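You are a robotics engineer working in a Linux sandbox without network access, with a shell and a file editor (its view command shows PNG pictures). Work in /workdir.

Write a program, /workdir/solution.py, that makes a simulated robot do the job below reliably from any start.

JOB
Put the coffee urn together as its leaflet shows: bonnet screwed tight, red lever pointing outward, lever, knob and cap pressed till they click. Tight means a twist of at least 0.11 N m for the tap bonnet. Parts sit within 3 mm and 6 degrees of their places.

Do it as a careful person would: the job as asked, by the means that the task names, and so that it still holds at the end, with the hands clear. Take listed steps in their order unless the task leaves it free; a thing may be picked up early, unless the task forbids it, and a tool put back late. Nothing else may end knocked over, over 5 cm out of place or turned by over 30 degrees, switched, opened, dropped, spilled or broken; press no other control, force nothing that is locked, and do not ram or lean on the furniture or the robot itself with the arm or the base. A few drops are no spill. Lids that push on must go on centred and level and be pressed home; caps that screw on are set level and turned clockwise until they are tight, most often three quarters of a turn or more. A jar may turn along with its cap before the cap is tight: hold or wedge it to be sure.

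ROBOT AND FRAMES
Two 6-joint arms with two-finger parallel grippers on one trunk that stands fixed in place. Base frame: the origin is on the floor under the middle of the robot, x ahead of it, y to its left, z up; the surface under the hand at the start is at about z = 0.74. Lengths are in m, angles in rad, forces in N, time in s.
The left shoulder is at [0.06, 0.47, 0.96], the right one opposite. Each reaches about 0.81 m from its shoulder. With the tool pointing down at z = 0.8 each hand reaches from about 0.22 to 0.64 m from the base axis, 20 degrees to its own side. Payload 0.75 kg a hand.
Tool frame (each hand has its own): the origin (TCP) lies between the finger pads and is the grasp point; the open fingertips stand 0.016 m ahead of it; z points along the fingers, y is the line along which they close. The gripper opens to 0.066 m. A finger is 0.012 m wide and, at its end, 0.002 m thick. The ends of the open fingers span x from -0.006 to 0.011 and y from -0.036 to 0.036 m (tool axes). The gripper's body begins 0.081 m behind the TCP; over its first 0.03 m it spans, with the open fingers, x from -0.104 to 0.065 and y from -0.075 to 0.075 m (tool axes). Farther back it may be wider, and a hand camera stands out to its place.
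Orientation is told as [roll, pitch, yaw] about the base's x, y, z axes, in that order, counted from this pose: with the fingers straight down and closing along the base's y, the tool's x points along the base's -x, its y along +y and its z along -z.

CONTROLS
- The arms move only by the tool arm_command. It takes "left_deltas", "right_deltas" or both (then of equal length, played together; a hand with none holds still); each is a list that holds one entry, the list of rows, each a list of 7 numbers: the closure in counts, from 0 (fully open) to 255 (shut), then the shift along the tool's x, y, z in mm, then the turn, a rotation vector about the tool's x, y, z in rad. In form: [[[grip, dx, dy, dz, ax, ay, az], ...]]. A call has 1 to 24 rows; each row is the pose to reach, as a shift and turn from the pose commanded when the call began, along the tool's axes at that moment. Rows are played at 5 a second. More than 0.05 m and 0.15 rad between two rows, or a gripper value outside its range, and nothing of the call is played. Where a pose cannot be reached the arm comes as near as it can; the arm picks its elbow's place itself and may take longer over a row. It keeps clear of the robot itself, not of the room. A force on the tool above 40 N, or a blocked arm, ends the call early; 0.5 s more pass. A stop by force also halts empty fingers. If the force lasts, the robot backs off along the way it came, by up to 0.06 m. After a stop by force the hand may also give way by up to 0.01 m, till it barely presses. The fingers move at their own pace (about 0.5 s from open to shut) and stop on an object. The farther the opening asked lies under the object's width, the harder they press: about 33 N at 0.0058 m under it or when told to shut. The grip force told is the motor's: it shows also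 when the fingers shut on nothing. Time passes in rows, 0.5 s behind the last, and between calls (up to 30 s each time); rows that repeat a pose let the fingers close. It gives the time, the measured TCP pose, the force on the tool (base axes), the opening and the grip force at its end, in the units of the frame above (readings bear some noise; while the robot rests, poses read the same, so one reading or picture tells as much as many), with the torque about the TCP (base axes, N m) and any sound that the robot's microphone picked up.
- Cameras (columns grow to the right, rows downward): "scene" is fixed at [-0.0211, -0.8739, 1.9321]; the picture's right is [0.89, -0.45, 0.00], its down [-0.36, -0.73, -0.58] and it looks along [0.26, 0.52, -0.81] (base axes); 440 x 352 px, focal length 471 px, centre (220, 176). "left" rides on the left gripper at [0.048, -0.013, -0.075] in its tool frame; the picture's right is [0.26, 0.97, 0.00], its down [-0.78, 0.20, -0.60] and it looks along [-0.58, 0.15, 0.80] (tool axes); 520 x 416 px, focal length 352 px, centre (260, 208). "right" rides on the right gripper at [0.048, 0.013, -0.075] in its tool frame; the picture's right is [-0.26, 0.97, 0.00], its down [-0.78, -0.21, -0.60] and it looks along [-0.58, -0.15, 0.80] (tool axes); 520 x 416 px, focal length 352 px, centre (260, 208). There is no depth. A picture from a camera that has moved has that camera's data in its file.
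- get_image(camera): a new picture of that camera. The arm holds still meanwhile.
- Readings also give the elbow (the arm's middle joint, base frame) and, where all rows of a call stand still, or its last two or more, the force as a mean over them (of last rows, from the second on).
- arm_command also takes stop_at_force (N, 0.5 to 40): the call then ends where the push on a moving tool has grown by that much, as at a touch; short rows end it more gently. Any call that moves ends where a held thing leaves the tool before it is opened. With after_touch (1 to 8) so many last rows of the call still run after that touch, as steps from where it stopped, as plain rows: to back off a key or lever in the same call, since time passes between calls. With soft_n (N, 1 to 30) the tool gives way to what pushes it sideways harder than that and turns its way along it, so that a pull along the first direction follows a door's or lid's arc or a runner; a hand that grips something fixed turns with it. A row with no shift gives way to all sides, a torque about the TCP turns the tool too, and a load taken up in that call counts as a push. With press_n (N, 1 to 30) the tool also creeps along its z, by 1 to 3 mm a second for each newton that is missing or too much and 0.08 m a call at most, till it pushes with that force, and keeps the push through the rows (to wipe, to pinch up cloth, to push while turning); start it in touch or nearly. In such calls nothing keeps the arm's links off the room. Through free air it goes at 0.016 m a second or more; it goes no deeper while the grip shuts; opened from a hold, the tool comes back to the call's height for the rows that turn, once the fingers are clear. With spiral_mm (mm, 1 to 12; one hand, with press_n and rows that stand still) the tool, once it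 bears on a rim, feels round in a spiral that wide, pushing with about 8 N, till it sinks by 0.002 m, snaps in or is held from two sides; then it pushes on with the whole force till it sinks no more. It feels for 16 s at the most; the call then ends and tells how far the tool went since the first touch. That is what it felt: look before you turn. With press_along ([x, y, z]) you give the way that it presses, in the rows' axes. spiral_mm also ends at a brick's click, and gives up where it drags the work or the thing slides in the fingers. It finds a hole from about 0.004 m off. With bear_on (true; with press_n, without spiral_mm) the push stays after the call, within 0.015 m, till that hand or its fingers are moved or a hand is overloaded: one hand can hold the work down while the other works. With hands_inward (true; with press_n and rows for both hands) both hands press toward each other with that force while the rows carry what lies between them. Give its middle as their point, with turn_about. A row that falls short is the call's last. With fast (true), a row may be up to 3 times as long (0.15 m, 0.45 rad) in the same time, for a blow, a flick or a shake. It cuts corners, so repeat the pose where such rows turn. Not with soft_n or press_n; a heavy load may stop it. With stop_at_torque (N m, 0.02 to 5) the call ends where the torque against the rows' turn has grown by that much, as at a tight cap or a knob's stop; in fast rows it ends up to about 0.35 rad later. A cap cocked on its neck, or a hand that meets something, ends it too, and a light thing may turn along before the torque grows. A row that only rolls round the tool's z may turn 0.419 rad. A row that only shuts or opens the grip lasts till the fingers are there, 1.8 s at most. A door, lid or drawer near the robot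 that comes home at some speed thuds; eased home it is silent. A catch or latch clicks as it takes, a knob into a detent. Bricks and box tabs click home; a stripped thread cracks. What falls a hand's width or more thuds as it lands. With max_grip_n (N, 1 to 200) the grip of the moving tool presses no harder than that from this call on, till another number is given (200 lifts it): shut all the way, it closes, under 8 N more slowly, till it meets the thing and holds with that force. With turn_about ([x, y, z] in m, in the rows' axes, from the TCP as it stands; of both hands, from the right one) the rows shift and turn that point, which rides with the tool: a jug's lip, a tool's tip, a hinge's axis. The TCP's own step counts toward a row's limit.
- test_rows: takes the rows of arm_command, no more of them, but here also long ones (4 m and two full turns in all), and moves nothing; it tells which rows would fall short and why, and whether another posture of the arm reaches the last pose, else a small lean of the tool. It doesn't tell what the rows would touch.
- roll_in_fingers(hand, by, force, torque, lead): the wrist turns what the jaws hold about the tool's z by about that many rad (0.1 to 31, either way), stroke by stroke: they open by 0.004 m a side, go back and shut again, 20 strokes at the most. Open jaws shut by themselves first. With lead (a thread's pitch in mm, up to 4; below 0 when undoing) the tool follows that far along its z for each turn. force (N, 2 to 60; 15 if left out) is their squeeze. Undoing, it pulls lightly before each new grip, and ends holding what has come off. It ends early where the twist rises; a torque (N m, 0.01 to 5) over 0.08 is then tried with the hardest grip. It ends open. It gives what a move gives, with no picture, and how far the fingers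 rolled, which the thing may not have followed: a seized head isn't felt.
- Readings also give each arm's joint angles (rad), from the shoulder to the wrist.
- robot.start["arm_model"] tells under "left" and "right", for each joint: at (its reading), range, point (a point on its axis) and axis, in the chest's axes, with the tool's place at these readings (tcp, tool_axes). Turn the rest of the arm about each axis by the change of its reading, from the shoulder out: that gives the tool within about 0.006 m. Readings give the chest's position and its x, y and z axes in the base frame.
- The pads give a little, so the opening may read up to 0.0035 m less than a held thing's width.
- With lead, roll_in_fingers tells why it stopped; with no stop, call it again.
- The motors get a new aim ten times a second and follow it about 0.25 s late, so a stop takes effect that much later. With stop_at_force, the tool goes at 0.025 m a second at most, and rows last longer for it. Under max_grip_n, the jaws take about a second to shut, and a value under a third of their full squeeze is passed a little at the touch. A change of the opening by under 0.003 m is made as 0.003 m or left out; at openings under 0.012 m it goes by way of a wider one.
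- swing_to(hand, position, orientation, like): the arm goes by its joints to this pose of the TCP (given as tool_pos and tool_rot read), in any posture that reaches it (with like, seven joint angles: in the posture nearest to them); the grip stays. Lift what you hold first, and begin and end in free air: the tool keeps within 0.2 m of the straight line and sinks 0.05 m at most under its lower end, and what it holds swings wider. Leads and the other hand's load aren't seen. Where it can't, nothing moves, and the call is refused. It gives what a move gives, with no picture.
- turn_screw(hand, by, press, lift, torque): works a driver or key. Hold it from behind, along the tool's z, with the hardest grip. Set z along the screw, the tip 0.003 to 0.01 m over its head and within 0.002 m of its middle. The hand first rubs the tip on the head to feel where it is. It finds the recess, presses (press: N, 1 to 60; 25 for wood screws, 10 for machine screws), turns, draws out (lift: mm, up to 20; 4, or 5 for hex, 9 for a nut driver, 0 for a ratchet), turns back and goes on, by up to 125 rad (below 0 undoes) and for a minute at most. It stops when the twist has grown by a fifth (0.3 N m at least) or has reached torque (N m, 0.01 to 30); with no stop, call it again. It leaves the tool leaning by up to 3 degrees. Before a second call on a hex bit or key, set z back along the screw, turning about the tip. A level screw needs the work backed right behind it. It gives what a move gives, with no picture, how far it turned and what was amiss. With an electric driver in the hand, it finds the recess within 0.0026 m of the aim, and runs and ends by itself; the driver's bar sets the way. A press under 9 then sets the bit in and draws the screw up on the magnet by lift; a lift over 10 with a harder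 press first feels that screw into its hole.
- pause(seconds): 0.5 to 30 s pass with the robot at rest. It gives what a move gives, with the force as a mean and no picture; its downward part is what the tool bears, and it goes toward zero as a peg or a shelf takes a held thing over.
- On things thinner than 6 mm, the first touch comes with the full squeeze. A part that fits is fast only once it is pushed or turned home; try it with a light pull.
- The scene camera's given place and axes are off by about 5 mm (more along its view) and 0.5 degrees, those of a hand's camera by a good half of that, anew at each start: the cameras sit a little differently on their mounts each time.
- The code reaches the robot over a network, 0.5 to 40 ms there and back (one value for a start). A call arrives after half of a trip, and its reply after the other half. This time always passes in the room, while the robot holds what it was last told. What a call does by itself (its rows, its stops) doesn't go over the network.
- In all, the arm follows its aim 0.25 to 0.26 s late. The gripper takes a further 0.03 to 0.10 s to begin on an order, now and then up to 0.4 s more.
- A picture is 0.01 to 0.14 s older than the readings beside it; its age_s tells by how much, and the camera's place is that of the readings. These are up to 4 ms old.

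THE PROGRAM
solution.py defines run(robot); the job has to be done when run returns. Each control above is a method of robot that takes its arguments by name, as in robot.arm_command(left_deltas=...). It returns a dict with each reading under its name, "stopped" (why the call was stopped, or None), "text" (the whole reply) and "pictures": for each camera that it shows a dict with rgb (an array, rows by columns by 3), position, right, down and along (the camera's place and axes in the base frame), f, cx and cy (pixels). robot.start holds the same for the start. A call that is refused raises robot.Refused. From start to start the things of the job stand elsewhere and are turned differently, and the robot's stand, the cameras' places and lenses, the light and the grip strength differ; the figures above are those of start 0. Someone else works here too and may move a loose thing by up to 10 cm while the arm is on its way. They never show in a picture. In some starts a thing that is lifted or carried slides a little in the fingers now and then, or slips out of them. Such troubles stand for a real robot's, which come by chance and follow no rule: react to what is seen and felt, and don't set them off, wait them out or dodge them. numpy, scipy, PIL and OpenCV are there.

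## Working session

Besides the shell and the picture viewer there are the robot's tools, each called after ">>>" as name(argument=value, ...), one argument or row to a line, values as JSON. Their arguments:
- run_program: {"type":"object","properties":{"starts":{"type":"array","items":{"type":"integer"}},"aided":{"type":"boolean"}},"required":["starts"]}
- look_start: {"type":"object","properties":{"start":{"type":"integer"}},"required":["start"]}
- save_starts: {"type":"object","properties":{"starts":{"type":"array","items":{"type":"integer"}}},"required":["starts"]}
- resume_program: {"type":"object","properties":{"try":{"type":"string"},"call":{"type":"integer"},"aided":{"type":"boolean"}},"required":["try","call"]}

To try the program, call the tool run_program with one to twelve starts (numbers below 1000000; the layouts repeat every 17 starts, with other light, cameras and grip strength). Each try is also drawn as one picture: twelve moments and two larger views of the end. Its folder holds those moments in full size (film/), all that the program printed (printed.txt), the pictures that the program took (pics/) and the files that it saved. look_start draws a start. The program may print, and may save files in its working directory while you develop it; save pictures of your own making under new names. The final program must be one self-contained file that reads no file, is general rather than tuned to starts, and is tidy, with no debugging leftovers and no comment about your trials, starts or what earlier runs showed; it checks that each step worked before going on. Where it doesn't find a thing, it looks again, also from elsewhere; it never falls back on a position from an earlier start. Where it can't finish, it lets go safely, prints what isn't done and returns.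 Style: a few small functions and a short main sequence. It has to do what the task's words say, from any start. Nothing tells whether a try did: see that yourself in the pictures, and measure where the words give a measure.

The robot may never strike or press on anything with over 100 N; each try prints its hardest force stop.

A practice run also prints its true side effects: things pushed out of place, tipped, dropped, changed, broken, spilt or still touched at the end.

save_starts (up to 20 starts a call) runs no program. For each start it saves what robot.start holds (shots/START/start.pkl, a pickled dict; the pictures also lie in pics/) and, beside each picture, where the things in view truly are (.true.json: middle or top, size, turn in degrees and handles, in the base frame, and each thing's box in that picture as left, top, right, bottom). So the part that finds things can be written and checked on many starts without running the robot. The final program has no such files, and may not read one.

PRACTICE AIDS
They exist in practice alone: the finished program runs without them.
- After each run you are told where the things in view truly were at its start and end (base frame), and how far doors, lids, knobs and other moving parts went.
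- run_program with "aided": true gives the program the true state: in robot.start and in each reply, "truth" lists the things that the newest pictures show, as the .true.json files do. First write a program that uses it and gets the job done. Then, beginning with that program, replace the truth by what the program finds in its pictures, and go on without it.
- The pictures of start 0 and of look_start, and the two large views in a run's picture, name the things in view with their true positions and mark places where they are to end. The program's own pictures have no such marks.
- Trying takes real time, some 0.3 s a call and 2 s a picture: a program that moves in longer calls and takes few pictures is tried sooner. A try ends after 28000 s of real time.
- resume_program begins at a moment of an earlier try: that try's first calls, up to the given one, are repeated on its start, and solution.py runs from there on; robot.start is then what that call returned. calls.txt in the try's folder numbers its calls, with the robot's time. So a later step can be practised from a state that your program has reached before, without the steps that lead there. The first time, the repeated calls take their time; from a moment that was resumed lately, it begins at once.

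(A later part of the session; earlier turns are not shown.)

```bash
cd /workdir; cat src/d_arm.py src/e_plan.py
```

```text
# --------------------------------------------------------------------- arm

class Arm:
    """One arm with its gripper and camera. Poses are those of the real tool, in the base frame."""

    def __init__(self, robot, name):
        self.robot, self.name, self.side = robot, name, 1 if name == "left" else -1
        self.zero, self.shift, self.mount = np.zeros(6), np.zeros(3), nominal_mount(self.side)
        self.table_colour = None
        self.grip, self.trim = 0, np.zeros(6)
        self.held = self.in_hand = self.taken_from = None
        self.clicked = self.steadying = False
        self.take(robot.start)
        self.aim, self.aim_is_exact = self.order(self.q), False

    def take(self, reply):
        turn = Rotation.from_euler("xyz", reply[f"{self.name}_tool_rot"]).as_matrix()
        read = Pose(reply[f"{self.name}_tool_pos"], turn @ FINGERS_DOWN)
        self.q = inverse(self.side, read, np.delete(reply[f"{self.name}_joint angles"], 2))
        self.width, self.reply = reply[f"{self.name}_gripper_width"], reply
        self.clicked |= any(word in reply["text"] for word in ("snap", "click"))
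        if self.held:
            self.held.pose = self.pose @ self.in_hand

    @property
    def pose(self):
        return self.pose_at(self.q)

    def pose_at(self, q):
        return forward(self.side, q + self.zero) + self.shift

    def joints(self, pose, like=np.zeros(6)):
        return inverse(self.side, pose + -self.shift, like) - self.zero

    def look(self):
        return View(self, self.robot.get_image(camera=self.name)["pictures"][self.name])

    def order(self, q, travel=0.0, wrench=np.zeros(6)):
        """The aim that brings the soft joints to q after this travel, while the tool exerts the wrench."""
        sag, friction = sag_and_friction(self.side, q)
        bending = jacobian(self.side, q).T @ wrench / JOINT_STIFFNESS
        return q - sag + friction * np.clip(travel / 0.001, -1, 1) + bending + self.trim

    def play(self, aims, **options):
        """Sends the joint aims as rows, with more rows put in where they lie far apart."""
        poses = [forward(self.side, self.aim)]
        for aim in aims:
            poses += line(poses[-1], forward(self.side, aim), 0.04, 0.13)
        for first in range(0, len(poses) - 1, 24):
            rows = [Pose().twist_to(poses[first].inv() @ pose) / [MM, MM, MM, 1, 1, 1] for pose in poses[first + 1:first + 25]]
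            self.take(self.robot.arm_command(**{f"{self.name}_deltas": [[[self.grip, *row.tolist()] for row in rows]]}, **options))
            if self.reply["stopped"] or "short by" in self.reply["text"]:
                self.aim, self.aim_is_exact = self.order(self.q), False
                return
        self.aim = aims[-1]

    def check(self):
        stopped = self.reply["stopped"] or ""
        if self.held and (self.width < 0.003 or "left the tool" in stopped):
            name, self.held = self.held.name, None
            raise Trouble(f"the {name} slipped out of the fingers")
        if stopped:
            raise Trouble(f"the {self.name} arm was stopped: {stopped}")

    def ease(self):
        """Stops pushing."""
        self.play([(self.aim + self.order(self.q)) / 2, self.order(self.q)])

    def glide(self, *goals):
        """Moves the tool in straight lines and leaves the joints at ease."""
        poses, q, aims = [self.pose], self.q, []
        for goal in goals:
            poses += line(poses[-1], goal, 0.02, 0.1)
        for pose in poses[1:]:
            before, q = q, self.joints(pose, q)
            aims.append(self.order(q, q - before))
        self.play(aims + aims[-1:] * 2 + [self.order(q)])
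        self.check()
        return self.q - q

    def settle(self, goal, tolerance=0.0008):
        """Moves through free air until the readings agree with the goal."""
        for _ in range(4):
            self.trim = np.clip(self.trim - 0.25 * self.glide(goal), -0.005, 0.005)
            error = self.pose.twist_to(goal)
            if norm(error[:3] * [1, 1, 0.6]) < tolerance and norm(error[3:]) < 0.012:
                break

    def jump(self, aim):
        """Sends the arm to its aim by the joints. Unlike rows, this does not count from the last command."""
        pose = forward(self.side, aim)
        angles = Rotation.from_matrix(pose.R @ FINGERS_DOWN).as_euler("xyz")
        with contextlib.suppress(self.robot.Refused):
            self.take(self.robot.swing_to(hand=self.name, position=pose.p.tolist(), orientation=angles.tolist(),
                                          like=np.insert(aim, 2, 0).tolist()))
            self.aim_is_exact = not self.reply["stopped"]
            self.aim = aim if self.aim_is_exact else self.order(self.q)
            self.check()

    def swing(self, q):
        """Goes to q with all joints moving evenly: in gentle rows, unless the wrist has to pass through its straight position."""
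        self.trim *= 0.5
        aim = self.order(q, q - self.q)
        if min(q[4] * np.sign(self.q[4]), abs(self.q[4])) < 0.3:
            self.jump(aim)
        elif not self.aim_is_exact:
            self.jump(self.order(self.q))
        if self.aim is not aim:
            rows = 3 + int(max(np.abs(aim - self.aim).max() / 0.08, norm(self.pose_at(q).p - self.pose.p) / 0.028))
            self.play(self.aim + np.outer(np.sin(np.linspace(0, np.pi / 2, rows)[1:])**2, aim - self.aim))
            self.check()
        if np.abs(self.q - q).max() > 0.1:
            self.jump(aim)
        if np.abs(self.q - q).max() > 0.1:
            raise Trouble(f"the {self.name} arm did not get where it should")

    def open(self, width=0.066):
        grip = int(np.clip(255 * (1 - width / 0.066), 0, 255))
        if grip != self.grip:
            self.grip = grip
            self.play([self.order(self.q)])

    def close(self, force):
        self.grip, aim = 255, self.order(self.q)
        for _ in range(6):
            self.play([aim] * 4, max_grip_n=force)
            if self.reply[f"{self.name}_grasp_force"] > 0.6 * min(force, 20):
                break


def line(start, end, step, turn):
    """Evenly spaced poses after start, up to end."""
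    twist = start.twist_to(end)
    count = 1 + int(max(norm(twist[:3]) / step, norm(twist[3:]) / turn))
    return [start.nudged(twist * k / count) for k in range(1, count + 1)]


# ---------------------------------------------------------------- planning

@dataclass
class Fit:
    """How a part is held and where it goes. Lengths in mm, heights above the table, forces in N."""
    site: tuple       # place of its axis on the urn
    guides: tuple     # the pieces whose outline shows that place
    arrive: float     # height of its underside as it comes in
    entry: float      # ... as it begins to engage
    seat: float       # ... when it is home
    hold: float       # height of the fingertips on the part
    width: float      # its width there
    squeeze: float
    drop: float = 0   # how far it may slide home by itself
    press: float = 5  # the hardest push while it is held
    search: float = 2.2  # how far around its place it is tried when it catches
    reach: float = 3  # how far level fingers would reach past its axis
    share: float = 0.85  # of the allowed error, above which it is worth another try
    keyed: bool = False
    play: float = 16  # how much wider than the part the fingers open
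    offset: float = 0  # how far from its axis it is gripped
    roll: float = 0   # by how much the grip is turned about the part's x axis
    heading: float = None  # the only heading of the hand at which the fingers meet it squarely

    def at(self, height):
        return Pose(np.r_[self.site, height] * MM)


FITS = {
    "plunger": Fit(TAP, ("tap",), 105, 71, 46, 44, 6.8, 25),
    "spring": Fit(TAP, ("plunger", "tap"), 140, 111, 75.5, 6.5, 12.4, 8, drop=6),
    "bonnet": Fit(TAP, ("plunger", "tap"), 137, 111, 64, 14, 36.6, 20, drop=6, reach=11),
    "lever": Fit(TAP, ("plunger", "bonnet"), 140, 111, 99, 7, 18, 40, press=26, share=0.5, keyed=True),
    "seal": Fit(GAUGE, ("gauge",), 90, 58.3, 45, 19, 20, 6, press=25, share=0.45),
    "tube": Fit(GAUGE, ("seal", "gauge"), 100, 72.5, 46, 78, 12, 25, press=7),
    "cap": Fit(GAUGE, ("tube", "seal"), 195, 168, 156, 6.5, 20, 35, press=12),
    "pump": Fit(POT, ("pot",), 192, 46, 38, 129, 12, 30, search=4.5),
    "basket": Fit(POT, ("pump",), 208, 184, 108, 33, 19.6, 40, drop=10),
    "spreader": Fit(POT, ("pump", "basket"), 208, 184, 156, 10, 23.4, 30, drop=3),
    "lid": Fit(POT, ("pot", "pump", "spreader"), 205, 176, 166.5, 30, 40, 40, search=3.5),
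    "knob": Fit(POT, ("lid",), 230, 205.5, 197, 16.5, 36, 40, press=22),
}
CLICKING = ("lever", "cap", "knob")
REVERSIBLE = ("spring", "seal", "tube")
HANDLE = np.array([70.5, -59.1, 155.5]) * MM
TILTS = np.radians(np.arange(-170, 181, 10))
HEADINGS = np.radians(np.arange(0, 360, 15))
FINGERTIP = np.array([0.0025, 0, 0.016])
PLATFORM = (0.172, 0.818)  # x and z of the front edge of the robot's platform
SCREW_STROKE = 0.45
TIGHT = 0.11  # N m


def box_surface(low, high):
    points = np.array(list(itertools.product(*(np.linspace(a, b, 2 + (b - a) // 15) for a, b in zip(low, high)))))
    return points[((points == low) | (points == high)).any(1)] * MM


HOUSING = np.vstack([box_surface((-25, -77, -100), (25, 77, -77)), box_surface((40, -30, -95), (68, 30, -72)),
                     box_surface((-108, -30, -140), (-25, 30, -88))])
FINGER = np.vstack([np.linspace(tip, root, 9) for tip, root in [
    ((-2, 0, 16), (-25, 3, -55)), ((7.5, 0, 16), (28, 3, -55)), ((-2, 2, 16), (-25, 25, -55)),
    ((7.5, 2, 16), (28, 25, -55)), ((2.5, 2, 16), (2, 25, -55))]] + [box_surface((-30, 3, -72), (36, 28, -55)) / MM]) * MM


class Obstacles:
    """The table, the robot's platform, the leaflet's side of the table and some bodies."""

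    def __init__(self, bodies):
        self.solids = [(solid, frame) for body in bodies for _, solid, frame in body.solids(SHAPES, FITTINGS)]
        self.centres = np.reshape([frame.p for _, frame in self.solids], (-1, 3))
        self.reach = np.array([solid.radius + solid.top * np.sin(frame.lean) for solid, frame in self.solids]) + 0.06
        self.tops = np.array([frame.p[2] + solid.top + solid.radius * np.sin(frame.lean) for solid, frame in self.solids]) + 0.06

    def distance(self, points, slim_count=0):
        """So many of the first points may reach into hollow things."""
        (x, y, z), slim = points.T, np.arange(len(points)) < slim_count
        platform = np.maximum(x - PLATFORM[0], z - PLATFORM[1])
        columns = np.maximum(np.hypot(x - 0.06, np.abs(y) - 0.47) - 0.08, z - 0.99)
        leaflet = np.max([0.66 + 0.6 * (z - TABLE) - x, np.abs(y) - 0.38, z - 1.01], 0)
        gaps = np.min([z - TABLE, platform, columns, leaflet], 0)
        near = (np.hypot(x - self.centres[:, :1], y - self.centres[:, 1:2]) < self.reach[:, None]) & (z < self.tops[:, None])
        for k in np.flatnonzero(near.any(1)):
            solid, frame = self.solids[k]
            gaps[near[k]] = np.minimum(gaps[near[k]], solid.distance(frame.into(points[near[k]]), slim[near[k]]))
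        return gaps

    def gaps(self, arm, q, width, load=np.zeros((0, 3)), reaching_in=False):
        """Distances of points on the hand, its load and the forearm, with how far each lies behind the fingertips."""
        tool, elbow = arm.pose_at(q), links(arm.side, q)[2][2]
        finger = FINGER + [0, width / 2, 0]
        hand = np.r_[finger, finger * [1, -1, 1], HOUSING, load]
        wrist = tool.p - 0.2 * tool.axis
        limbs = np.r_[np.linspace(tool.p - 0.12 * tool.axis, wrist, 4), np.linspace(wrist, elbow, 9)]
        gaps = self.distance(np.r_[tool.out(hand), limbs], 2 * len(finger) * reaching_in)
        gaps[len(hand):] -= 0.04
        return gaps, np.r_[0.016 - hand[:, 2], [0.1] * len(limbs)]

    def room(self, arm, q, width):
        """The hand's clearance as a multiple of what it needs."""
        gaps, behind = self.gaps(arm, q, width, reaching_in=True)
        return (gaps / np.clip(0.0012 + 0.06 * behind, 0, 0.006)).min()


def grasp_on(fit, heading, tilt):
    """The tool's pose in the frame of the part that it holds. Leaning fingers reach a little past its axis."""
    middle = Pose(np.array([fit.offset, 0, fit.hold]) * MM, rot([fit.roll, 0, 0]))
    return middle @ hand_pose(fit.reach * MM * np.sin(tilt) * rot_z(heading)[:, 0], heading, tilt) @ Pose(-FINGERTIP)


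def stand_off(hand, share=1.0):
    return hand + share * (0.02 * UP - 0.045 * hand.axis)


def behind(hand, share=1.0):
    """A pose from which the camera has what the hand is going to grip well within its picture."""
    return hand + share * (0.012 * UP + hand.R @ [0.012, 0, -0.05])


def opening(fit):
    return (fit.width + fit.play) * MM


def strain(arm, poses, width, obstacles):
    """A cost for working at these poses: endless where the arm cannot reach them or would touch something."""
    first, angles = arm.joints(poses[0]), []
    for pose in poses:
        angles.append(arm.joints(pose, first))
        if joint_room(angles[-1]) < 0 or angles[-1][4] * first[4] < 0 or np.abs(angles[-1] - first).max() > 1.1:
            return np.inf
    room = np.inf
    for q in angles:
        room = min(room, obstacles.room(arm, q, width))
        if room < 1:
            return np.inf
    from_body = min(norm(np.maximum(pose.p[::2] - PLATFORM, 0)) for pose in poses)
    cramped = 1.5 * np.exp(-min(map(joint_room, angles)) / 0.12) + 4 / room**3 + 60 * max(0.06 - from_body, 0)
    return cramped + 0.25 * first[3]**2 + 0.04 * first[5]**2


def lifting(hand):
    return [stand_off(hand, 0.5), stand_off(hand), hand + 0.04 * UP]


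def strain_tables(arms, fit, pose, bodies, passes=lifting):
    """For each arm, the strain of each tilt and heading for a part at this pose; passes(hand) lists where else the hand has to go."""
    tables = {arm: np.full((len(TILTS), len(HEADINGS)), np.inf) for arm in arms}
    obstacles, others = Obstacles(bodies), Obstacles([body for body in bodies if body.pose is not pose])
    for (i, tilt), (j, heading), arm in itertools.product(enumerate(TILTS), enumerate(HEADINGS), arms):
        hand = pose @ grasp_on(fit, heading, tilt)
        possible = hand.axis[2] < -0.4 and (fit.heading is None or abs(np.sin(heading - fit.heading)) < 0.01)
        cost = strain(arm, [hand, *passes(hand)], opening(fit), obstacles) if possible else np.inf
        if cost < np.inf:
            closing = min(others.room(arm, arm.joints(hand), (fit.width + play) * MM) for play in (0, fit.play / 2))
            slant = np.arctan2(-hand.R[2, 0], -hand.R[2, 2])
            tables[arm][i, j] = cost + 0.8 * (slant - 0.2)**2 + (1 / closing**3 if closing > 1 else np.inf)
    return tables


@dataclass
class Route:
    """One arm's way of taking a part and of holding it over its goal, against which it is then turned by `turn`."""
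    cost: float
    arm: Arm
    fit: Fit
    grasp: Pose
    turn: Pose
    spot: Pose = None


def best_route(fit, takes, puts, slack=0):
    """The part may be let go so many steps of tilt short of its goal, to tip the rest of the way by itself."""
    routes, turning = [], np.where(np.eye(len(HEADINGS)), 0, np.inf if fit.keyed else 0)
    for arm, short in itertools.product(takes, range(-slack, slack + 1)):
        total = takes[arm][:, :, None] + np.roll(puts[arm], short, 0)[:, None, :] + turning + 1.5 * abs(short)
        i, j, k = np.unravel_index(total.argmin(), total.shape)
        grasp = grasp_on(fit, HEADINGS[j], TILTS[i])
        routes.append(Route(total.min(), arm, fit, grasp, grasp_on(fit, HEADINGS[k], TILTS[(i - short) % len(TILTS)]) @ grasp.inv()))
    return min(routes, key=lambda route: route.cost)


def ground(bodies, low, high, step):
    """A grid of places on the table and on the trays among these bodies."""
    x, y = np.mgrid[low[0]:high[0]:step, low[1]:high[1]:step].reshape(2, -1)
    places = np.c_[x, y, np.full(len(x), TABLE)]
    for tray in (body for body in bodies if "tray" in body.name):
        places[outside_tray(tray.pose, places) < -0.005, 2] += 0.004
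    return places


def free_spots(part, urn, bodies):
    """Places with room for the part and free air above it, those in front of the urn first."""
    solid, obstacles = SHAPES[part.name][0], Obstacles([body for body in bodies if body is not part])
    reach = max(0.045, solid.radius + 0.012, part.fallen * (solid.top / 2 + 0.02))
    column = np.array([rot_z(angle)[:, 0] * radius + height * UP for angle in HEADINGS
                       for radius in np.linspace(0.01, reach, 7) for height in (0.006, 0.05, 0.11, 0.15)])
    spots = []
    for spot in sorted(ground(bodies, (0.26, -0.5), (0.55, 0.5), 0.02), key=lambda spot: norm(spot - urn.pose.p + [0.22, 0, 0])):
        if all(norm(spot - other) > 0.07 for other in spots) and obstacles.distance(spot + column).min() > 0.002:
            spots.append(spot)
            yield spot


def resting(name, R):
    """A part in this attitude on a flat surface, with its middle over the origin."""
    turned = Body(name, Pose(R=R))
    return Pose(-np.r_[turned.middle[:2], turned.outline()[:, 2].min()], R)


def attitudes(name, kind, yaws=HEADINGS):
    """The ways in which a part may rest standing, lying or inverted."""
    if name == "lever":
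        leans = {"standing": [(0.26, 0), (0, 0)], "lying": [(np.pi / 2, 1.51), (np.pi / 2, -1.51)], "inverted": [(3.08, 0)]}[kind]
    elif kind == "lying":
        leans = [({"plunger": 1.45, "pump": 1.71}.get(name, np.pi / 2), 0)]
    elif kind == "standing" or name in ("bonnet", "cap", "knob"):
        leans, yaws = [(np.pi * (kind == "inverted"), 0)], yaws[:1]
    else:
        leans = []
    return [resting(name, rot_z(yaw) @ rot_y(lean) @ rot_z(spin)) for lean, spin in leans for yaw in yaws]


def handling(part):
    """How a part is held to be moved about or turned over on the table, and how to get it out of a tight corner."""
    fit, top = FITS[part.name], SHAPES[part.name][0].top / MM
    hold = top - 9 if part.pose.lean > 2.4 else max(fit.hold, min(13.5, top - 4.5))
    usual = replace(fit, hold=hold, reach=1.5 if part.fallen else fit.reach)
    if part.name != "lever" or not part.fallen:
        return usual, replace(usual, play=7)
    by_hub = usual if part.pose.lean > 2.4 else replace(usual, hold=top / 2, width=top, roll=np.pi / 2, heading=0)
    return replace(usual, hold=13, width=50, squeeze=20, offset=16, heading=np.pi / 2), replace(by_hub, play=9)


def stages(part, urn):
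    """The attitudes in which a part may be put down on its way: standing, and for one that has fallen, those before that."""
    name, yaws = part.name, HEADINGS[::3]
    if name == "lever" and part.fallen:
        standing = [resting(name, rot_z(yaw)) for yaw in yaws]
    else:
        standing = attitudes(name, "standing", [urn.pose.yaw])[:name != "tube"]
    return [standing, attitudes(name, "lying", yaws), attitudes(name, "inverted", yaws)][:1 + part.fallen + (part.pose.lean > 2.4)]


def routes_for(arms, part, urn, bodies):
    """The direct route to the urn and, where that is awkward, routes to spots from which a better one leads there."""
    name, rest = part.name, [body for body in bodies if body is not part]
    moving, cornered = handling(part)
    fit, slack = replace(FITS[name], reach=moving.reach), 2 * (part.fallen and SHAPES[name][0].top < 0.04)

    def fitting(hand):
        axis = (urn.pose @ fit.at(0)).p
        strokes = [hand.turned(angle, axis) for angle in (-SCREW_STROKE, SCREW_STROKE) if name == "bonnet"]
        return [stand_off(hand), hand + UP * (fit.arrive - fit.seat - fit.drop) * MM, *strokes]

    def tables(grip, pose):
        return strain_tables(arms, grip, pose, [*rest, Body(name, pose)])

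    puts = strain_tables(arms, fit, urn.pose @ fit.at(fit.seat + fit.drop), rest, fitting)
    routes = [best_route(fit, tables(fit, part.pose), puts)]
    routes[0].cost += 4 * (part.fallen and name != "tube")
    if routes[0].cost < 3:
        return routes
    takes, spots = tables(moving, part.pose), list(itertools.islice(free_spots(part, urn, bodies), 6 if moving.offset else 4))
    if all(np.isinf(table).all() for table in takes.values()):
        takes = tables(cornered, part.pose)
    else:
        cornered = None
    ahead = [puts if name == "tube" else {arm: table + np.inf for arm, table in puts.items()}]
    for stage, poses in enumerate(stages(part, urn)):
        if stage and min(route.cost for route in routes) < 3 + 4 * stage:
            break
        goals = {arm: np.min([goal[arm] for goal in ahead], 0) for arm in arms}
        for pose, spot in ((pose + spot, spot) for spot in spots for pose in poses):
            there = tables(moving, pose)
            if stage:
                onward = 2 + best_route(moving, there, goals, slack).cost
            else:
                onward = 3 if moving.offset else best_route(fit, tables(fit, pose), puts).cost
            route = best_route(cornered, takes, tables(cornered, pose)) if cornered else best_route(moving, takes, there, slack)
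            routes.append(replace(route, cost=route.cost + 1 + onward, spot=resting(name, (pose @ route.turn).R) + spot))
            ahead.append({arm: table + onward for arm, table in there.items()})
    return routes


def plan(arms, part, urn, bodies):
    """The best route for a part. One that lies and is alike at both ends may be taken either way up."""
    poses, options = [part.pose], []
    if part.name in REVERSIBLE and part.fallen:
        poses.append(part.pose @ Pose(UP * SHAPES[part.name][0].top, rot_y(np.pi)))
    for pose in poses:
        part.pose = pose if FITS[part.name].keyed else Pose(pose.p, rot_z(bearing(pose.axis)) @ rot_y(pose.lean))
        options += [(route, part.pose) for route in routes_for(arms, part, urn, bodies)]
    route, part.pose = min(options, key=lambda option: option[0].cost)
    if route.cost == np.inf:
        raise Trouble(f"there is no way to take the {part.name}")
    return route


def raised(arm, q, rise):
    """The joint angles that hold the hand higher up and, where that is out of reach, nearer to the shoulder."""
    pose = arm.pose_at(q) + rise * UP
    while joint_room(arm.joints(pose, q)) < 0 and norm(pose.p[:2] - shoulder(arm.side)[:2]) > 0.45:
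        pose += 0.01 * unit(shoulder(arm.side) - pose.p) * [1, 1, 0]
    return np.clip(arm.joints(pose, q), JOINT_LOW, JOINT_HIGH)


def way_to(arm, end, obstacles):
    """Joint waypoints from where the arm is to the end that keep the hand and its load well clear."""
    load = arm.pose.into(arm.held.outline()) if arm.held else np.zeros((0, 3))

    def gap(q):
        return obstacles.gaps(arm, q, arm.width, load)[0].min()

    ends, ways = np.array([[gap(arm.q)], [gap(end)]]), []
    for rises in sorted(itertools.product((0, 0.06, 0.13, 0.2), repeat=2), key=sum):
        way = [arm.q, *(raised(arm, q, rise) for q, rise in zip((arm.q, end), rises) if rise), end]
        path = np.vstack([np.linspace(a, b, 2 + int(np.abs((b - a) * [2, 2, 1.5, 1, 1, 0.5]).max() / 0.06)) for a, b in zip(way, way[1:])])
        places = np.array([arm.pose_at(q).p for q in path])
        gaps, away = np.array([gap(q) for q in path]), norm(places - places[[0, -1], None])
        if (gaps > np.minimum((ends - 0.004 + 0.04 * away).min(0), 0.01)).all():
            ways.append(((np.minimum((ends + 0.25 * away).min(0), 0.03) - gaps).max(), way[1:]))
            if ways[-1][0] < 0.002:
                break
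    if not ways:
        raise Trouble(f"the {arm.name} arm has no clear way")
    return min(ways, key=lambda entry: entry[0])[1]
```

```bash
cd /workdir; cat src/f_find.py src/g_cell.py
```

```text
# ----------------------------------------------------------------- finding

STEEL, BLACK = (-0.1, 0.06, 0.08), (-1.3, 0.1, 0.06)
RED, RUST, CLEAR = (-1.0, 0.06, 1.1), (-1.3, -0.24, 0.83), (-0.1, 0.1, -0.02)
# Points of each part (mm) with the tints that show there. The parts are looked for in this order.
MARKS = {
    "lid": {(0, 0, 30): (-2.2, 0.22, 0.02), (0, 50, 15): STEEL, (0, -50, 15): STEEL},
    "basket": {(0, 30, 25): STEEL, (0, -30, 25): STEEL},
    "spreader": {(0, 35, 3): STEEL, (0, -35, 3): STEEL},
    "pump": {(0, 0, 5): STEEL},
    "lever": {(0, 0, 14): RED, (32, 0, 14): RED},
    "seal": {(0, 0, 6): RUST, (0, 0, 20): RUST},
    "bonnet": {(0, 0, 14): BLACK},
    "plunger": {(0, 0, 14): STEEL, (0, 0, 52): BLACK},
    "cap": {(0, 0, 9): STEEL},
    "spring": {(0, 0, 8): (-0.7, 0.12, 0.06)},
    "knob": {(0, 0, 15): CLEAR},
    "tube": {(0, 0, height): (-0.3, 0.14, -0.03) for height in (40, 70, 100)},
}
GRID = 0.0025


class Search:
    """Looks for parts in a set of views. What has been found hides its pixels from later searches."""

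    def __init__(self, views, trays, known=(), doubts=()):
        self.views, self.trays, self.doubts = views, trays, doubts
        self.tints = [cv2.blur(view.tints(), (4, 4)) for view in views]
        self.edges = [self.edge_maps(view) for view in views]
        self.open = [view.clear.copy() for view in views]
        for body in known:
            self.explain(body)

    @staticmethod
    def edge_maps(view):
        """For eight directions, how clearly an edge runs near each pixel."""
        pixels = np.dstack(np.meshgrid(np.arange(view.rgb.shape[1]), np.arange(view.rgb.shape[0])))
        strengths = [view.edge_strength(pixels, rot_z(k * np.pi / 8)[:2, 0]) for k in range(8)]
        return np.array([cv2.dilate((s / (s + 4)).astype(np.float32), np.ones((3, 3))) for s in strengths])

    def explain(self, body):
        for view, mask in zip(self.views, self.open):
            for name, solid, frame in body.solids(SHAPES):
                points = frame.out(solid.outline(frame.into(view.camera.p), 0.005)[:, :3])
                if name != "tube" and view.camera.into(points)[:, 2].min() > 0.02:
                    for part in np.array_split(view.pixels(points[np.argsort(points[:, 2])]), 2 if name == "pump" else 1):
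                        cv2.fillConvexPoly(mask, cv2.convexHull(part.round().astype(np.int32)), 0)

    def colour_match(self, marks, attitude, places):
        """For each view and place: whether the marks are in view, and how well their colours agree."""
        points = places[:, None] + attitude.out(np.array(list(marks)) * MM)
        wanted = np.array(list(marks.values()))
        leeway = [0.6, 0.08, 0.035] + np.abs(wanted[:, 2:]) * [0, 0.1, 0.2]
        shown, match = [], []
        for view, tints, mask in zip(self.views, self.tints, self.open):
            pixels = view.pixels(points)
            shown.append(sample(mask, pixels).all((1, 2)))
            match.append(np.exp(-0.3 * (((sample(tints, pixels) - wanted) / leeway)**2).sum(2)).mean(1))
        return np.array(shown), np.array(match)

    def edge_match(self, body, shifts):
        """For each view and each small shift of the body: how much of its outline is in view, and how well it shows."""
        shown, match = np.zeros((2, len(self.views), len(shifts)))
        for k, (view, maps, mask) in enumerate(zip(self.views, self.edges, self.open)):
            points, tangents = body.edges(view, gap=5)
            pixels, normals = view.normals(points, tangents)
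            if view.shows(pixels).any():
                some = slice(None, None, 1 + len(points) // 80)
                u, v = np.clip(view.pixels(points[some] + shifts[:, None]).round().astype(int), 0, np.array(mask.shape[::-1]) - 1).T
                direction = np.round(bearing(normals[some].T) / np.pi * 8).astype(int)[:, None] % 8
                shown[k], match[k] = mask[v, u].mean(0), (mask[v, u] * maps[direction, v, u]).sum(0) / (mask[v, u].sum(0) + 3)
        return shown, match

    def best(self, body, attitudes, places, marks=None):
        """The score and pose of the likeliest place and attitude for the body."""
        trials = []
        for attitude in attitudes:
            colour = np.ones(len(places))
            if marks:
                colour = pooled(*self.colour_match(marks, attitude, places))
            for tile in tiles(places, colour > 0.35):
                trials.append((colour[tile].max(), attitude, places[tile], colour[tile]))
        scores = [(0.0, None)]
        for _, attitude, spots, colour in sorted(trials, key=lambda trial: -trial[0])[:250]:
            body.pose = attitude + spots.mean(0)
            score = pooled(*self.edge_match(body, spots - spots.mean(0))) * np.sqrt(colour)
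            score -= 0.05 * sum(norm((spots - place)[:, :2]) < 0.025 for name, place in self.doubts if name == body.name)
            scores.append((score.max(), attitude + spots[score.argmax()]))
        return max(scores, key=lambda entry: entry[0])

    def part(self, name, low, high, kinds):
        body, propped = Body(name, Pose()), UP * (0.008 if name == "spreader" else 0)
        poses = [pose + propped for kind in kinds for pose in attitudes(name, kind)]
        score, body.pose = self.best(body, poses, ground(self.trays, low, high, GRID), MARKS[name])
        return score, body

    def part_at(self, name, pose):
        body = Body(name, pose)
        shifts = np.mgrid[-4:5, -4:5, :1].reshape(3, -1).T * 2 * MM
        score, body.pose = self.best(body, [pose + -body.middle], body.middle + shifts)
        return score, body

    def urn(self, pieces, low, high):
        pot = Body("pot", Pose())
        score, pose = self.best(pot, [Pose()], ground([], low, high, GRID)[::2])
        urn = Body("urn", pose, pieces)
        turns = [Pose(R=rot_z(yaw)) for yaw in np.radians(np.arange(120, 240, 1.5))]
        second, urn.pose = self.best(urn.only(("tap", "gauge")), turns, pose.p[None])
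        return min(score, second), urn


def pooled(shown, match):
    """The mean over the views that show a place, with a little doubt where these are few."""
    return (shown * match).sum(0) / (shown.sum(0) + 0.4)


def tiles(places, chosen):
    """The indices of the chosen places, in groups that lie close together."""
    index = np.flatnonzero(chosen)
    keys = (places[index, :2] // 0.05) @ [1, 1000]
    return [index[keys == key] for key in np.unique(keys)]


# ------------------------------------------------------------------- scene

PARKED = (0.27, 0.42, 1.08, -0.8, 0.5)
SURVEY = [(0.38, 0.16, 1.03, -2.0, -0.5), (0.28, 0.20, 1.03, -0.3, -0.4), (0.32, 0.04, 1.03, 1.2, -0.3), (0.50, 0.10, 1.03, 1.6, -0.5),
          (0.50, 0.22, 1.03, 1.4, -0.4), (0.36, 0.25, 1.02, 0.9, 0.2), (0.43, 0.46, 1.01, 0.3, -0.4), (0.52, 0.39, 1.02, -1.1, -0.4),
          (0.25, 0.52, 1.02, -1.5, -0.4), (0.33, 0.28, 1.02, -0.9, 0.15)]
HALVES = {"right": ((0.18, -0.7), (0.74, 0.06)), "left": ((0.18, -0.06), (0.74, 0.66))}
LEFT_TRAY_PARTS = ("lid", "spreader", "knob")
TUBE_HOLDER = np.array([35, -85, 4]) * MM


def station(arm, x, y, z, heading=0.0, tilt=0.0):
    """A pose given for the left arm, mirrored for the right one."""
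    return hand_pose((x, arm.side * y, z), arm.side * heading, tilt)


class Cell:
    """The two arms and what is known about the things on the table."""

    def __init__(self, robot):
        self.arms = [Arm(robot, "right"), Arm(robot, "left")]
        self.bodies = {}
        self.pieces = {piece: Pose() for piece in ("pot", "handles", "tap", "gauge")}
        self.surveys = 0
        self.job = None  # the part that is on its way to the urn or has not passed its check there yet
        self.put_aside = None  # the part that was last put down for another try
        self.doubts = []  # names of parts and places at which they have been tried for

    @property
    def urn(self):
        return self.bodies["urn"]

    @property
    def things(self):
        return list(self.bodies.values())

    def other(self, arm):
        return self.arms[arm is self.arms[0]]

    def obstacles(self, arm):
        return Obstacles([body for body in self.things if body is not arm.held])

    def travel(self, arm, goal, posture):
        """Takes the hand to its goal, in a posture like the one in which it is going to work."""
        other, end = self.other(arm), arm.joints(goal, posture)
        if not (arm.steadying or other.steadying):
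            self.park(other)
            if norm((goal.p - self.urn.pose.p)[:2]) < 0.22 < norm((arm.pose.p - self.urn.pose.p)[:2]):
                self.go(arm, raised(arm, end, np.clip(1.02 - goal.p[2], 0.02, 0.1)))
                self.watch(other)
        self.go(arm, end)

    def go(self, arm, end):
        for q in way_to(arm, end, self.obstacles(arm)):
            arm.swing(q)

    def park(self, arm):
        goal = station(arm, *PARKED)
        if norm(arm.pose.p - goal.p) > 0.03:
            self.go(arm, arm.joints(goal))

    def watch(self, arm):
        """Makes sure, with the parked hand's camera, that the urn still stands in its place."""
        arm.open()
        urn = self.urn.only(self.pieces)
        guesses = [(urn.pose, spread(sideways, 4 * MM, 0.01, 0.05), handicap) for sideways, handicap in ((6 * MM, 0), (40 * MM, 0.1))]
        refit_among(urn, [arm.look()], [], guesses)
        if norm(urn.pose.p - self.urn.pose.p) > 0.028:
            raise Trouble("the urn has been moved")

    def reachable(self, arm, pose, posture):
        q = arm.joints(pose, posture)
        return joint_room(q) > 0 and np.abs(q - posture).max() < 1.2 and self.obstacles(arm).room(arm, q, arm.width) > 1.5


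def survey(arm, offset):
    """Looks over the arm's half of the table and calibrates the arm on the way. Returns the views and the tray."""
    views = []
    arm.open()
    for x, y, z, heading, tilt in SURVEY:
        arm.swing(arm.joints(station(arm, x, y, z, heading + offset, tilt)))
        views.append(arm.look())
    arm.swing(arm.joints(station(arm, *PARKED)))
    calibrate_mount(arm, views)
    calibrate_colour(arm, views)
    for view in views:
        view.place()
        view.mask_fingers()
    return views, Body(f"{arm.name} tray", calibrate_arm(arm, views))


def confirm_part(name, searches, poses):
    """The part, if it shows clearly in one of these poses."""
    found = [searches["left" if pose.p[1] > 0 else "right"].part_at(name, pose) for pose in poses]
    return max([(0.38, None), *found], key=lambda entry: entry[0])[1]


def find_part(name, searches):
    """Looks where the part belongs first. Another place or a lying part has to match clearly better."""
    near, far = ("left", "right") if name in LEFT_TRAY_PARTS else ("right", "left")
    standing, fallen = ["standing"], ["lying", "inverted"]
    best = 0.12, None
    for side, kinds, handicap in ((near, standing, 0), (near, fallen, 0.06), (far, standing, 0.04), (far, fallen, 0.08)):
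        if best[0] < 0.4:
            score, body = searches[side].part(name, *HALVES[side], kinds)
            best = max(best, (score - handicap, body), key=lambda entry: entry[0])
    return best[1]


def find_things(cell, views, trays):
    """Finds the urn, then the loose parts that are where they are expected, then the others."""
    expected = {name: [cell.bodies[name].pose] if name in cell.bodies else [] for name in MARKS}
    expected["tube"].append(Pose(trays[0].pose.out(TUBE_HOLDER)))
    everywhere = views["right"] + views["left"]
    score, urn = Search(everywhere, trays).urn(cell.pieces, (0.33, -0.25), (0.7, 0.25))
    if score < 0.2:
        raise Trouble("the urn is not in view")
    cell.bodies = {body.name: body for body in (*trays, urn)}
    searches = {side: Search(views[side], trays, [urn], cell.doubts) for side in views}
    for everywhere_else, name in itertools.product((False, True), MARKS):
        if name not in cell.pieces and name not in cell.bodies:
            part = find_part(name, searches) if everywhere_else else confirm_part(name, searches, expected[name])
            if part:
                cell.bodies[name] = part
                for search in searches.values():
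                    search.explain(part)
    for part in cell.things[3:]:
        close = sorted(everywhere, key=lambda view: norm(view.camera.p - part.pose.p) + (not view.shows(view.pixels(part.pose.p))))
        locate(part, close[:3], cell.things, 2 * MM)


def locate(part, views, others, leeway):
    """Refits a loose part. Unless it looks clearly askew, it is taken to rest as it was thought to."""
    turn = 0.1 if part.name == "lever" or part.fallen else 0.01
    lean = 0.1 if part.name == "lever" else 0.01
    steady, askew, far = spread(leeway, 0.5 * leeway, lean, turn), spread(leeway, 0.7 * leeway, 0.1, turn), spread(2.5 * leeway, 2 * leeway, lean, turn)
    refit_among(part, views, others, [(part.pose, steady, 0), (part.pose, askew, 0.05), (part.pose, far, 0.05)])


def take_stock(cell):
    """Surveys the whole table, each time from somewhat other angles."""
    offset, views, trays = 0.25 * np.sin(2 * cell.surveys), {}, []
    cell.surveys += 1
    for arm in cell.arms:
        views[arm.name], tray = survey(arm, offset)
        trays.append(tray)
    find_things(cell, views, trays)
```

```bash
cd /workdir; cat src/h_moves.py
```

```text
# ------------------------------------------------------------------- moves

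FAINT, PLAIN = 0.28, 0.42  # outlines that show this well may be, or surely are, the thing sought


def aside(cell, arm, hand, posture):
    """Hand poses to both sides of this one, as far as the arm can take them."""
    poses = []
    for sign in (1, -1):
        tries = [hand + sign * sideways * hand.R[:, 1] for sideways in (0.03, 0.02, 0.01)]
        poses.append(next((pose for pose in tries if cell.reachable(arm, pose, posture)), hand))
    return poses


def clarity(body, views, others):
    """How well the body shows, with allowance for the faint outline of glass."""
    return match(body, views, others) * {"knob": 1.3, "tube": 1.2}.get(body.name, 1)


def expect(body, views, others, least=FAINT):
    if clarity(body, views, others) < least:
        raise Trouble(f"the {body.name} is not where it was")


def vantage(cell, arms, point, distance):
    """The handiest arm and hand pose whose camera sees the point from this distance, between the fingertips."""
    obstacles, found = Obstacles(cell.things), []
    for arm, heading, tilt in itertools.product(arms, HEADINGS, (0, 0.3, 0.5, 0.75, 1)):
        hand = hand_pose(point, heading, tilt) @ Pose(-arm.mount.out(distance * np.array([0, -0.15, 1])))
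        sight = np.linspace((hand @ arm.mount).p, point, 12)[:-3]
        found.append((strain(arm, [hand], 0.066, obstacles) + tilt + 3 * (obstacles.distance(sight).min() < 0), arm, hand))
    cost, arm, hand = min(found, key=lambda entry: entry[0])
    if cost == np.inf:
        raise Trouble("no camera gets near enough")
    return arm, hand


def look_around(cell, arm, hand, posture):
    """Two views, from both sides of this pose."""
    arm.open()
    first, second = aside(cell, arm, hand, posture)
    cell.travel(arm, first, posture)
    view = arm.look()
    arm.glide(second)
    return [view, arm.look()]


def examine(cell, part):
    """Looks closely at a loose part to tell which way up it rests. Returns how well it shows."""
    middle = part.middle
    arm, hand = vantage(cell, cell.arms, middle, 0.15 + 0.8 * SHAPES[part.name][0].top)
    views = look_around(cell, arm, hand, arm.joints(hand))
    spot, doubt = ground(cell.things, middle, middle + 0.001, 1)[0], spread(5 * MM, 2.5 * MM, 0.06, 0.12)
    guesses = [(pose + spot, doubt, 0) for kind in ("standing", "lying", "inverted") for pose in attitudes(part.name, kind)]
    refit_among(part, views, cell.things, [(part.pose, doubt, 0), *guesses], convincing=1)
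    return clarity(part, views, cell.things)


def grip(arm, part, fit):
    arm.close(fit.squeeze)
    if not (0.6 if part.name in ("seal", "spring") else 0.85) * fit.width - 2 < arm.width / MM < fit.width + 3:
        arm.open(opening(fit))
        raise Trouble(f"the fingers missed the {part.name}")
    arm.held, arm.in_hand, arm.taken_from, arm.clicked = part, arm.pose.inv() @ part.pose, part.pose, False
    arm.in_hand.p[1] -= arm.in_hand.out(np.array([fit.offset, 0, fit.hold]) * MM)[1]


def release(arm, width):
    arm.held = None
    arm.open(width)
    arm.glide(stand_off(arm.pose))


def pick(cell, part, route):
    """Looks at the part from two places on the way down, grips it and lifts it."""
    arm, views = route.arm, []

    def look(leeway, least):
        views.append(arm.look())
        locate(part, views, cell.things, leeway)
        expect(part, views[-1:], cell.things, least)
        return part.pose @ route.grasp

    arm.open(opening(route.fit))
    hand = part.pose @ route.grasp
    posture = arm.joints(hand)
    above = behind(hand) if cell.reachable(arm, behind(hand), posture) else stand_off(hand)
    cell.travel(arm, max(aside(cell, arm, above, posture), key=lambda pose: norm(pose.p - above.p)), posture)
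    hand = look(3 * MM, 0.8 * FAINT)
    arm.glide(stand_off(hand, 0.9), stand_off(hand, 0.3))
    arm.settle(look(1.5 * MM, 0.65 * FAINT), 0.0012)
    grip(arm, part, route.fit)
    arm.glide(arm.pose + 0.04 * UP)


def check_hold(arm, view, others=()):
    """Finds how the held part sits between the fingers, where it may have slid or swung."""
    part, tool = arm.held, arm.pose
    if part.name == "spring":  # its coils give no clear outline between the fingers
        return
    across, closing, along = tool.R.T
    swing = np.r_[np.cross(closing, part.pose.p - tool.out(FINGERTIP - [0, 0, 0.004])), closing]
    narrow = spread(0.4 * MM, MM, 0.005, 0.05) + scatter(0.015 * swing, np.r_[MM * closing, 0, 0, 0])
    wide = narrow + scatter(0.08 * swing, np.r_[3 * MM * across, 0, 0, 0], np.r_[3 * MM * along, 0, 0, 0])
    if part.name == "seal":
        part.pinch = closing @ part.pose.R * np.sqrt(max(0, 0.95 - arm.width / (FITS["seal"].width * MM)))
    refit_among(part, [view], others, [(part.pose, narrow, 0), (part.pose, wide, 0.05)])
    arm.in_hand, part.pinch = tool.inv() @ part.pose, np.zeros(3)


def scatter(*twists):
    return sum(np.outer(twist, twist) for twist in twists)


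def lower(arm, goal, step=0.003):
    """Lowers the hand toward its goal until something stops it."""
    heights = [arm.pose.p[2] - goal.p[2]]
    while heights[-1] > 0.001 and (len(heights) < 3 or heights[-3] - heights[-1] > 0.5 * step):
        arm.glide(goal + max(heights[-1] - step, 0) * UP)
        heights.append(arm.pose.p[2] - goal.p[2])


def push(arm, goal, force):
    """Bears down with this force at the fingertips, keeping the hand above its goal."""
    hand = goal + max(arm.pose.p[2] - goal.p[2] - 0.0015, 0) * UP
    q = arm.joints(hand, arm.q)
    aim = arm.order(q, arm.joints(hand + -0.003 * UP, q) - q, np.r_[force, np.cross(hand.R @ FINGERTIP, force)])
    arm.play([(arm.aim + aim) / 2, aim, aim])


def drive(arm, goal, most, brace=np.zeros(3), creep=0.007):
    """Pushes toward the goal, harder while nothing gives, until a click or the force `most`, or until the hand creeps aside.
    Hard pushes lean along `brace`."""
    force, correction, start = 2.0, np.zeros(3), arm.pose.p
    for _ in range(40):
        if arm.clicked or arm.reply["stopped"] or arm.pose.p[2] < goal.p[2] + 0.001 or norm((arm.pose.p - start)[:2]) > creep:
            break
        before = arm.pose.p[2]
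        push(arm, goal + correction, -force * UP + 0.45 * max(force - 8, 0) * brace)
        gained = (before - arm.pose.p[2]) / MM
        if force >= most and gained < 0.7:
            break
        force = np.clip(force + max(3 - 1.5 * gained, -3), 0, most)
        correction = 0.7 * correction + 0.5 * (goal.p - arm.pose.p) * [1, 1, 0]
    arm.ease()


def set_down(cell, arm, rest):
    """Puts the held part on the table in this pose."""
    cell.travel(arm, (rest + 0.04 * UP) @ arm.in_hand.inv(), arm.joints(rest @ arm.in_hand.inv()))
    check_hold(arm, arm.look())
    arm.settle((rest + 0.006 * UP) @ arm.in_hand.inv())
    lower(arm, (rest + -0.004 * UP) @ arm.in_hand.inv())
    arm.ease()
    arm.held.pose = rest + (arm.held.pose.p - rest.p) * [1, 1, 0]
    release(arm, arm.width + 0.017)


def set_aside(cell, arm):
    """Puts the held part on the handiest free spot, the same way up as it was taken."""
    part, obstacles = arm.held, cell.obstacles(arm)
    arm.glide(arm.pose_at(raised(arm, arm.q, max(0.02, TABLE + FITS[part.name].arrive * MM - part.pose.p[2]))))

    def cost(rest):
        hand = rest @ arm.in_hand.inv() + 0.003 * UP
        return strain(arm, [hand, *lifting(hand)], arm.width + 0.017, obstacles)

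    poses = [resting(part.name, rot_z(yaw) @ arm.taken_from.R) for yaw in HEADINGS]
    rests = [pose + spot for spot in itertools.islice(free_spots(part, cell.urn, cell.things), 12) for pose in poses]
    if not rests or cost(min(rests, key=cost)) == np.inf:
        raise Trouble(f"there is no place for the {part.name}")
    set_down(cell, arm, min(rests, key=cost))
    cell.job, cell.put_aside = None, part


def scout(cell, arm, hand, posture, guides, parts=()):
    """Measures the urn and some of its pieces from a little behind this pose of the hand. Returns these pieces, the rest and the views."""
    urn = cell.urn
    arm.open()
    poses = [back(hand, share) for share in (1, 1.4, 1.9, 2.5, 0) for back in (behind, stand_off)]
    hand = next((pose for pose in poses if cell.reachable(arm, pose, posture)), None)
    if hand is None:
        raise Trouble(f"the {arm.name} arm cannot look at the urn")
    views = look_around(cell, arm, hand, posture)
    urn.covariance = spread(4.5 * MM, 2.5 * MM, 0.003, 0.015)
    refit(urn, views, parts, together=True)
    expect(urn, views, parts)
    site, rest = urn.only(guides), urn.only(set(urn.pieces) - set(guides))
    site.covariance = spread(2.5 * MM, 2 * MM, 0.0005, 0.0005)
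    refit(site, views, [rest, *parts], together=True)
    return site, rest, views


def fingertips_on(cell, arms, point):
    """The handiest arm and pose for bearing down on a point with the fingertips. The pose is None where there is none."""
    obstacles = Obstacles([body for body in cell.things if all(body is not arm.held for arm in arms)])

    def cost(arm, hand):
        stretched = np.exp((JOINT_LOW[2] - arm.joints(hand)[2]) / 0.3)
        return strain(arm, [hand + 0.004 * UP, stand_off(hand)], 0.016, obstacles) + 2 * (hand.lean - np.pi)**2 + 5 * stretched

    hands = [hand_pose(point, heading, tilt) @ Pose((-0.007, 0, -0.016)) for heading in HEADINGS for tilt in np.arange(0.15, 1, 0.15)]
    arm, hand = min(itertools.product(arms, hands), key=lambda way: cost(*way))
    return arm, hand if cost(arm, hand) < np.inf else None


@contextlib.contextmanager
def steadied(cell, arm):
    """Keeps the urn from tipping: this hand bears on the handle opposite the gauge. Gives the force that the gauge can then take."""
    urn, before = cell.urn, cell.urn.pose
    _, hand = fingertips_on(cell, [arm], before.out(HANDLE))
    if hand is None:
        yield 19
        return
    arm.steadying = True
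    try:
        scout(cell, arm, hand, arm.joints(hand), ("pot",))
        hand = urn.pose @ before.inv() @ hand
        arm.open(0.016)
        arm.glide(hand + 0.008 * UP)
        lower(arm, hand + -0.008 * UP)
        for force in (5, 10):
            push(arm, hand + -0.008 * UP, -force * UP)
        yield 30
    finally:
        urn.pose, arm.steadying = before, False
        arm.ease()
        arm.glide(arm.pose + 0.01 * UP, stand_off(arm.pose))
        cell.park(arm)
```

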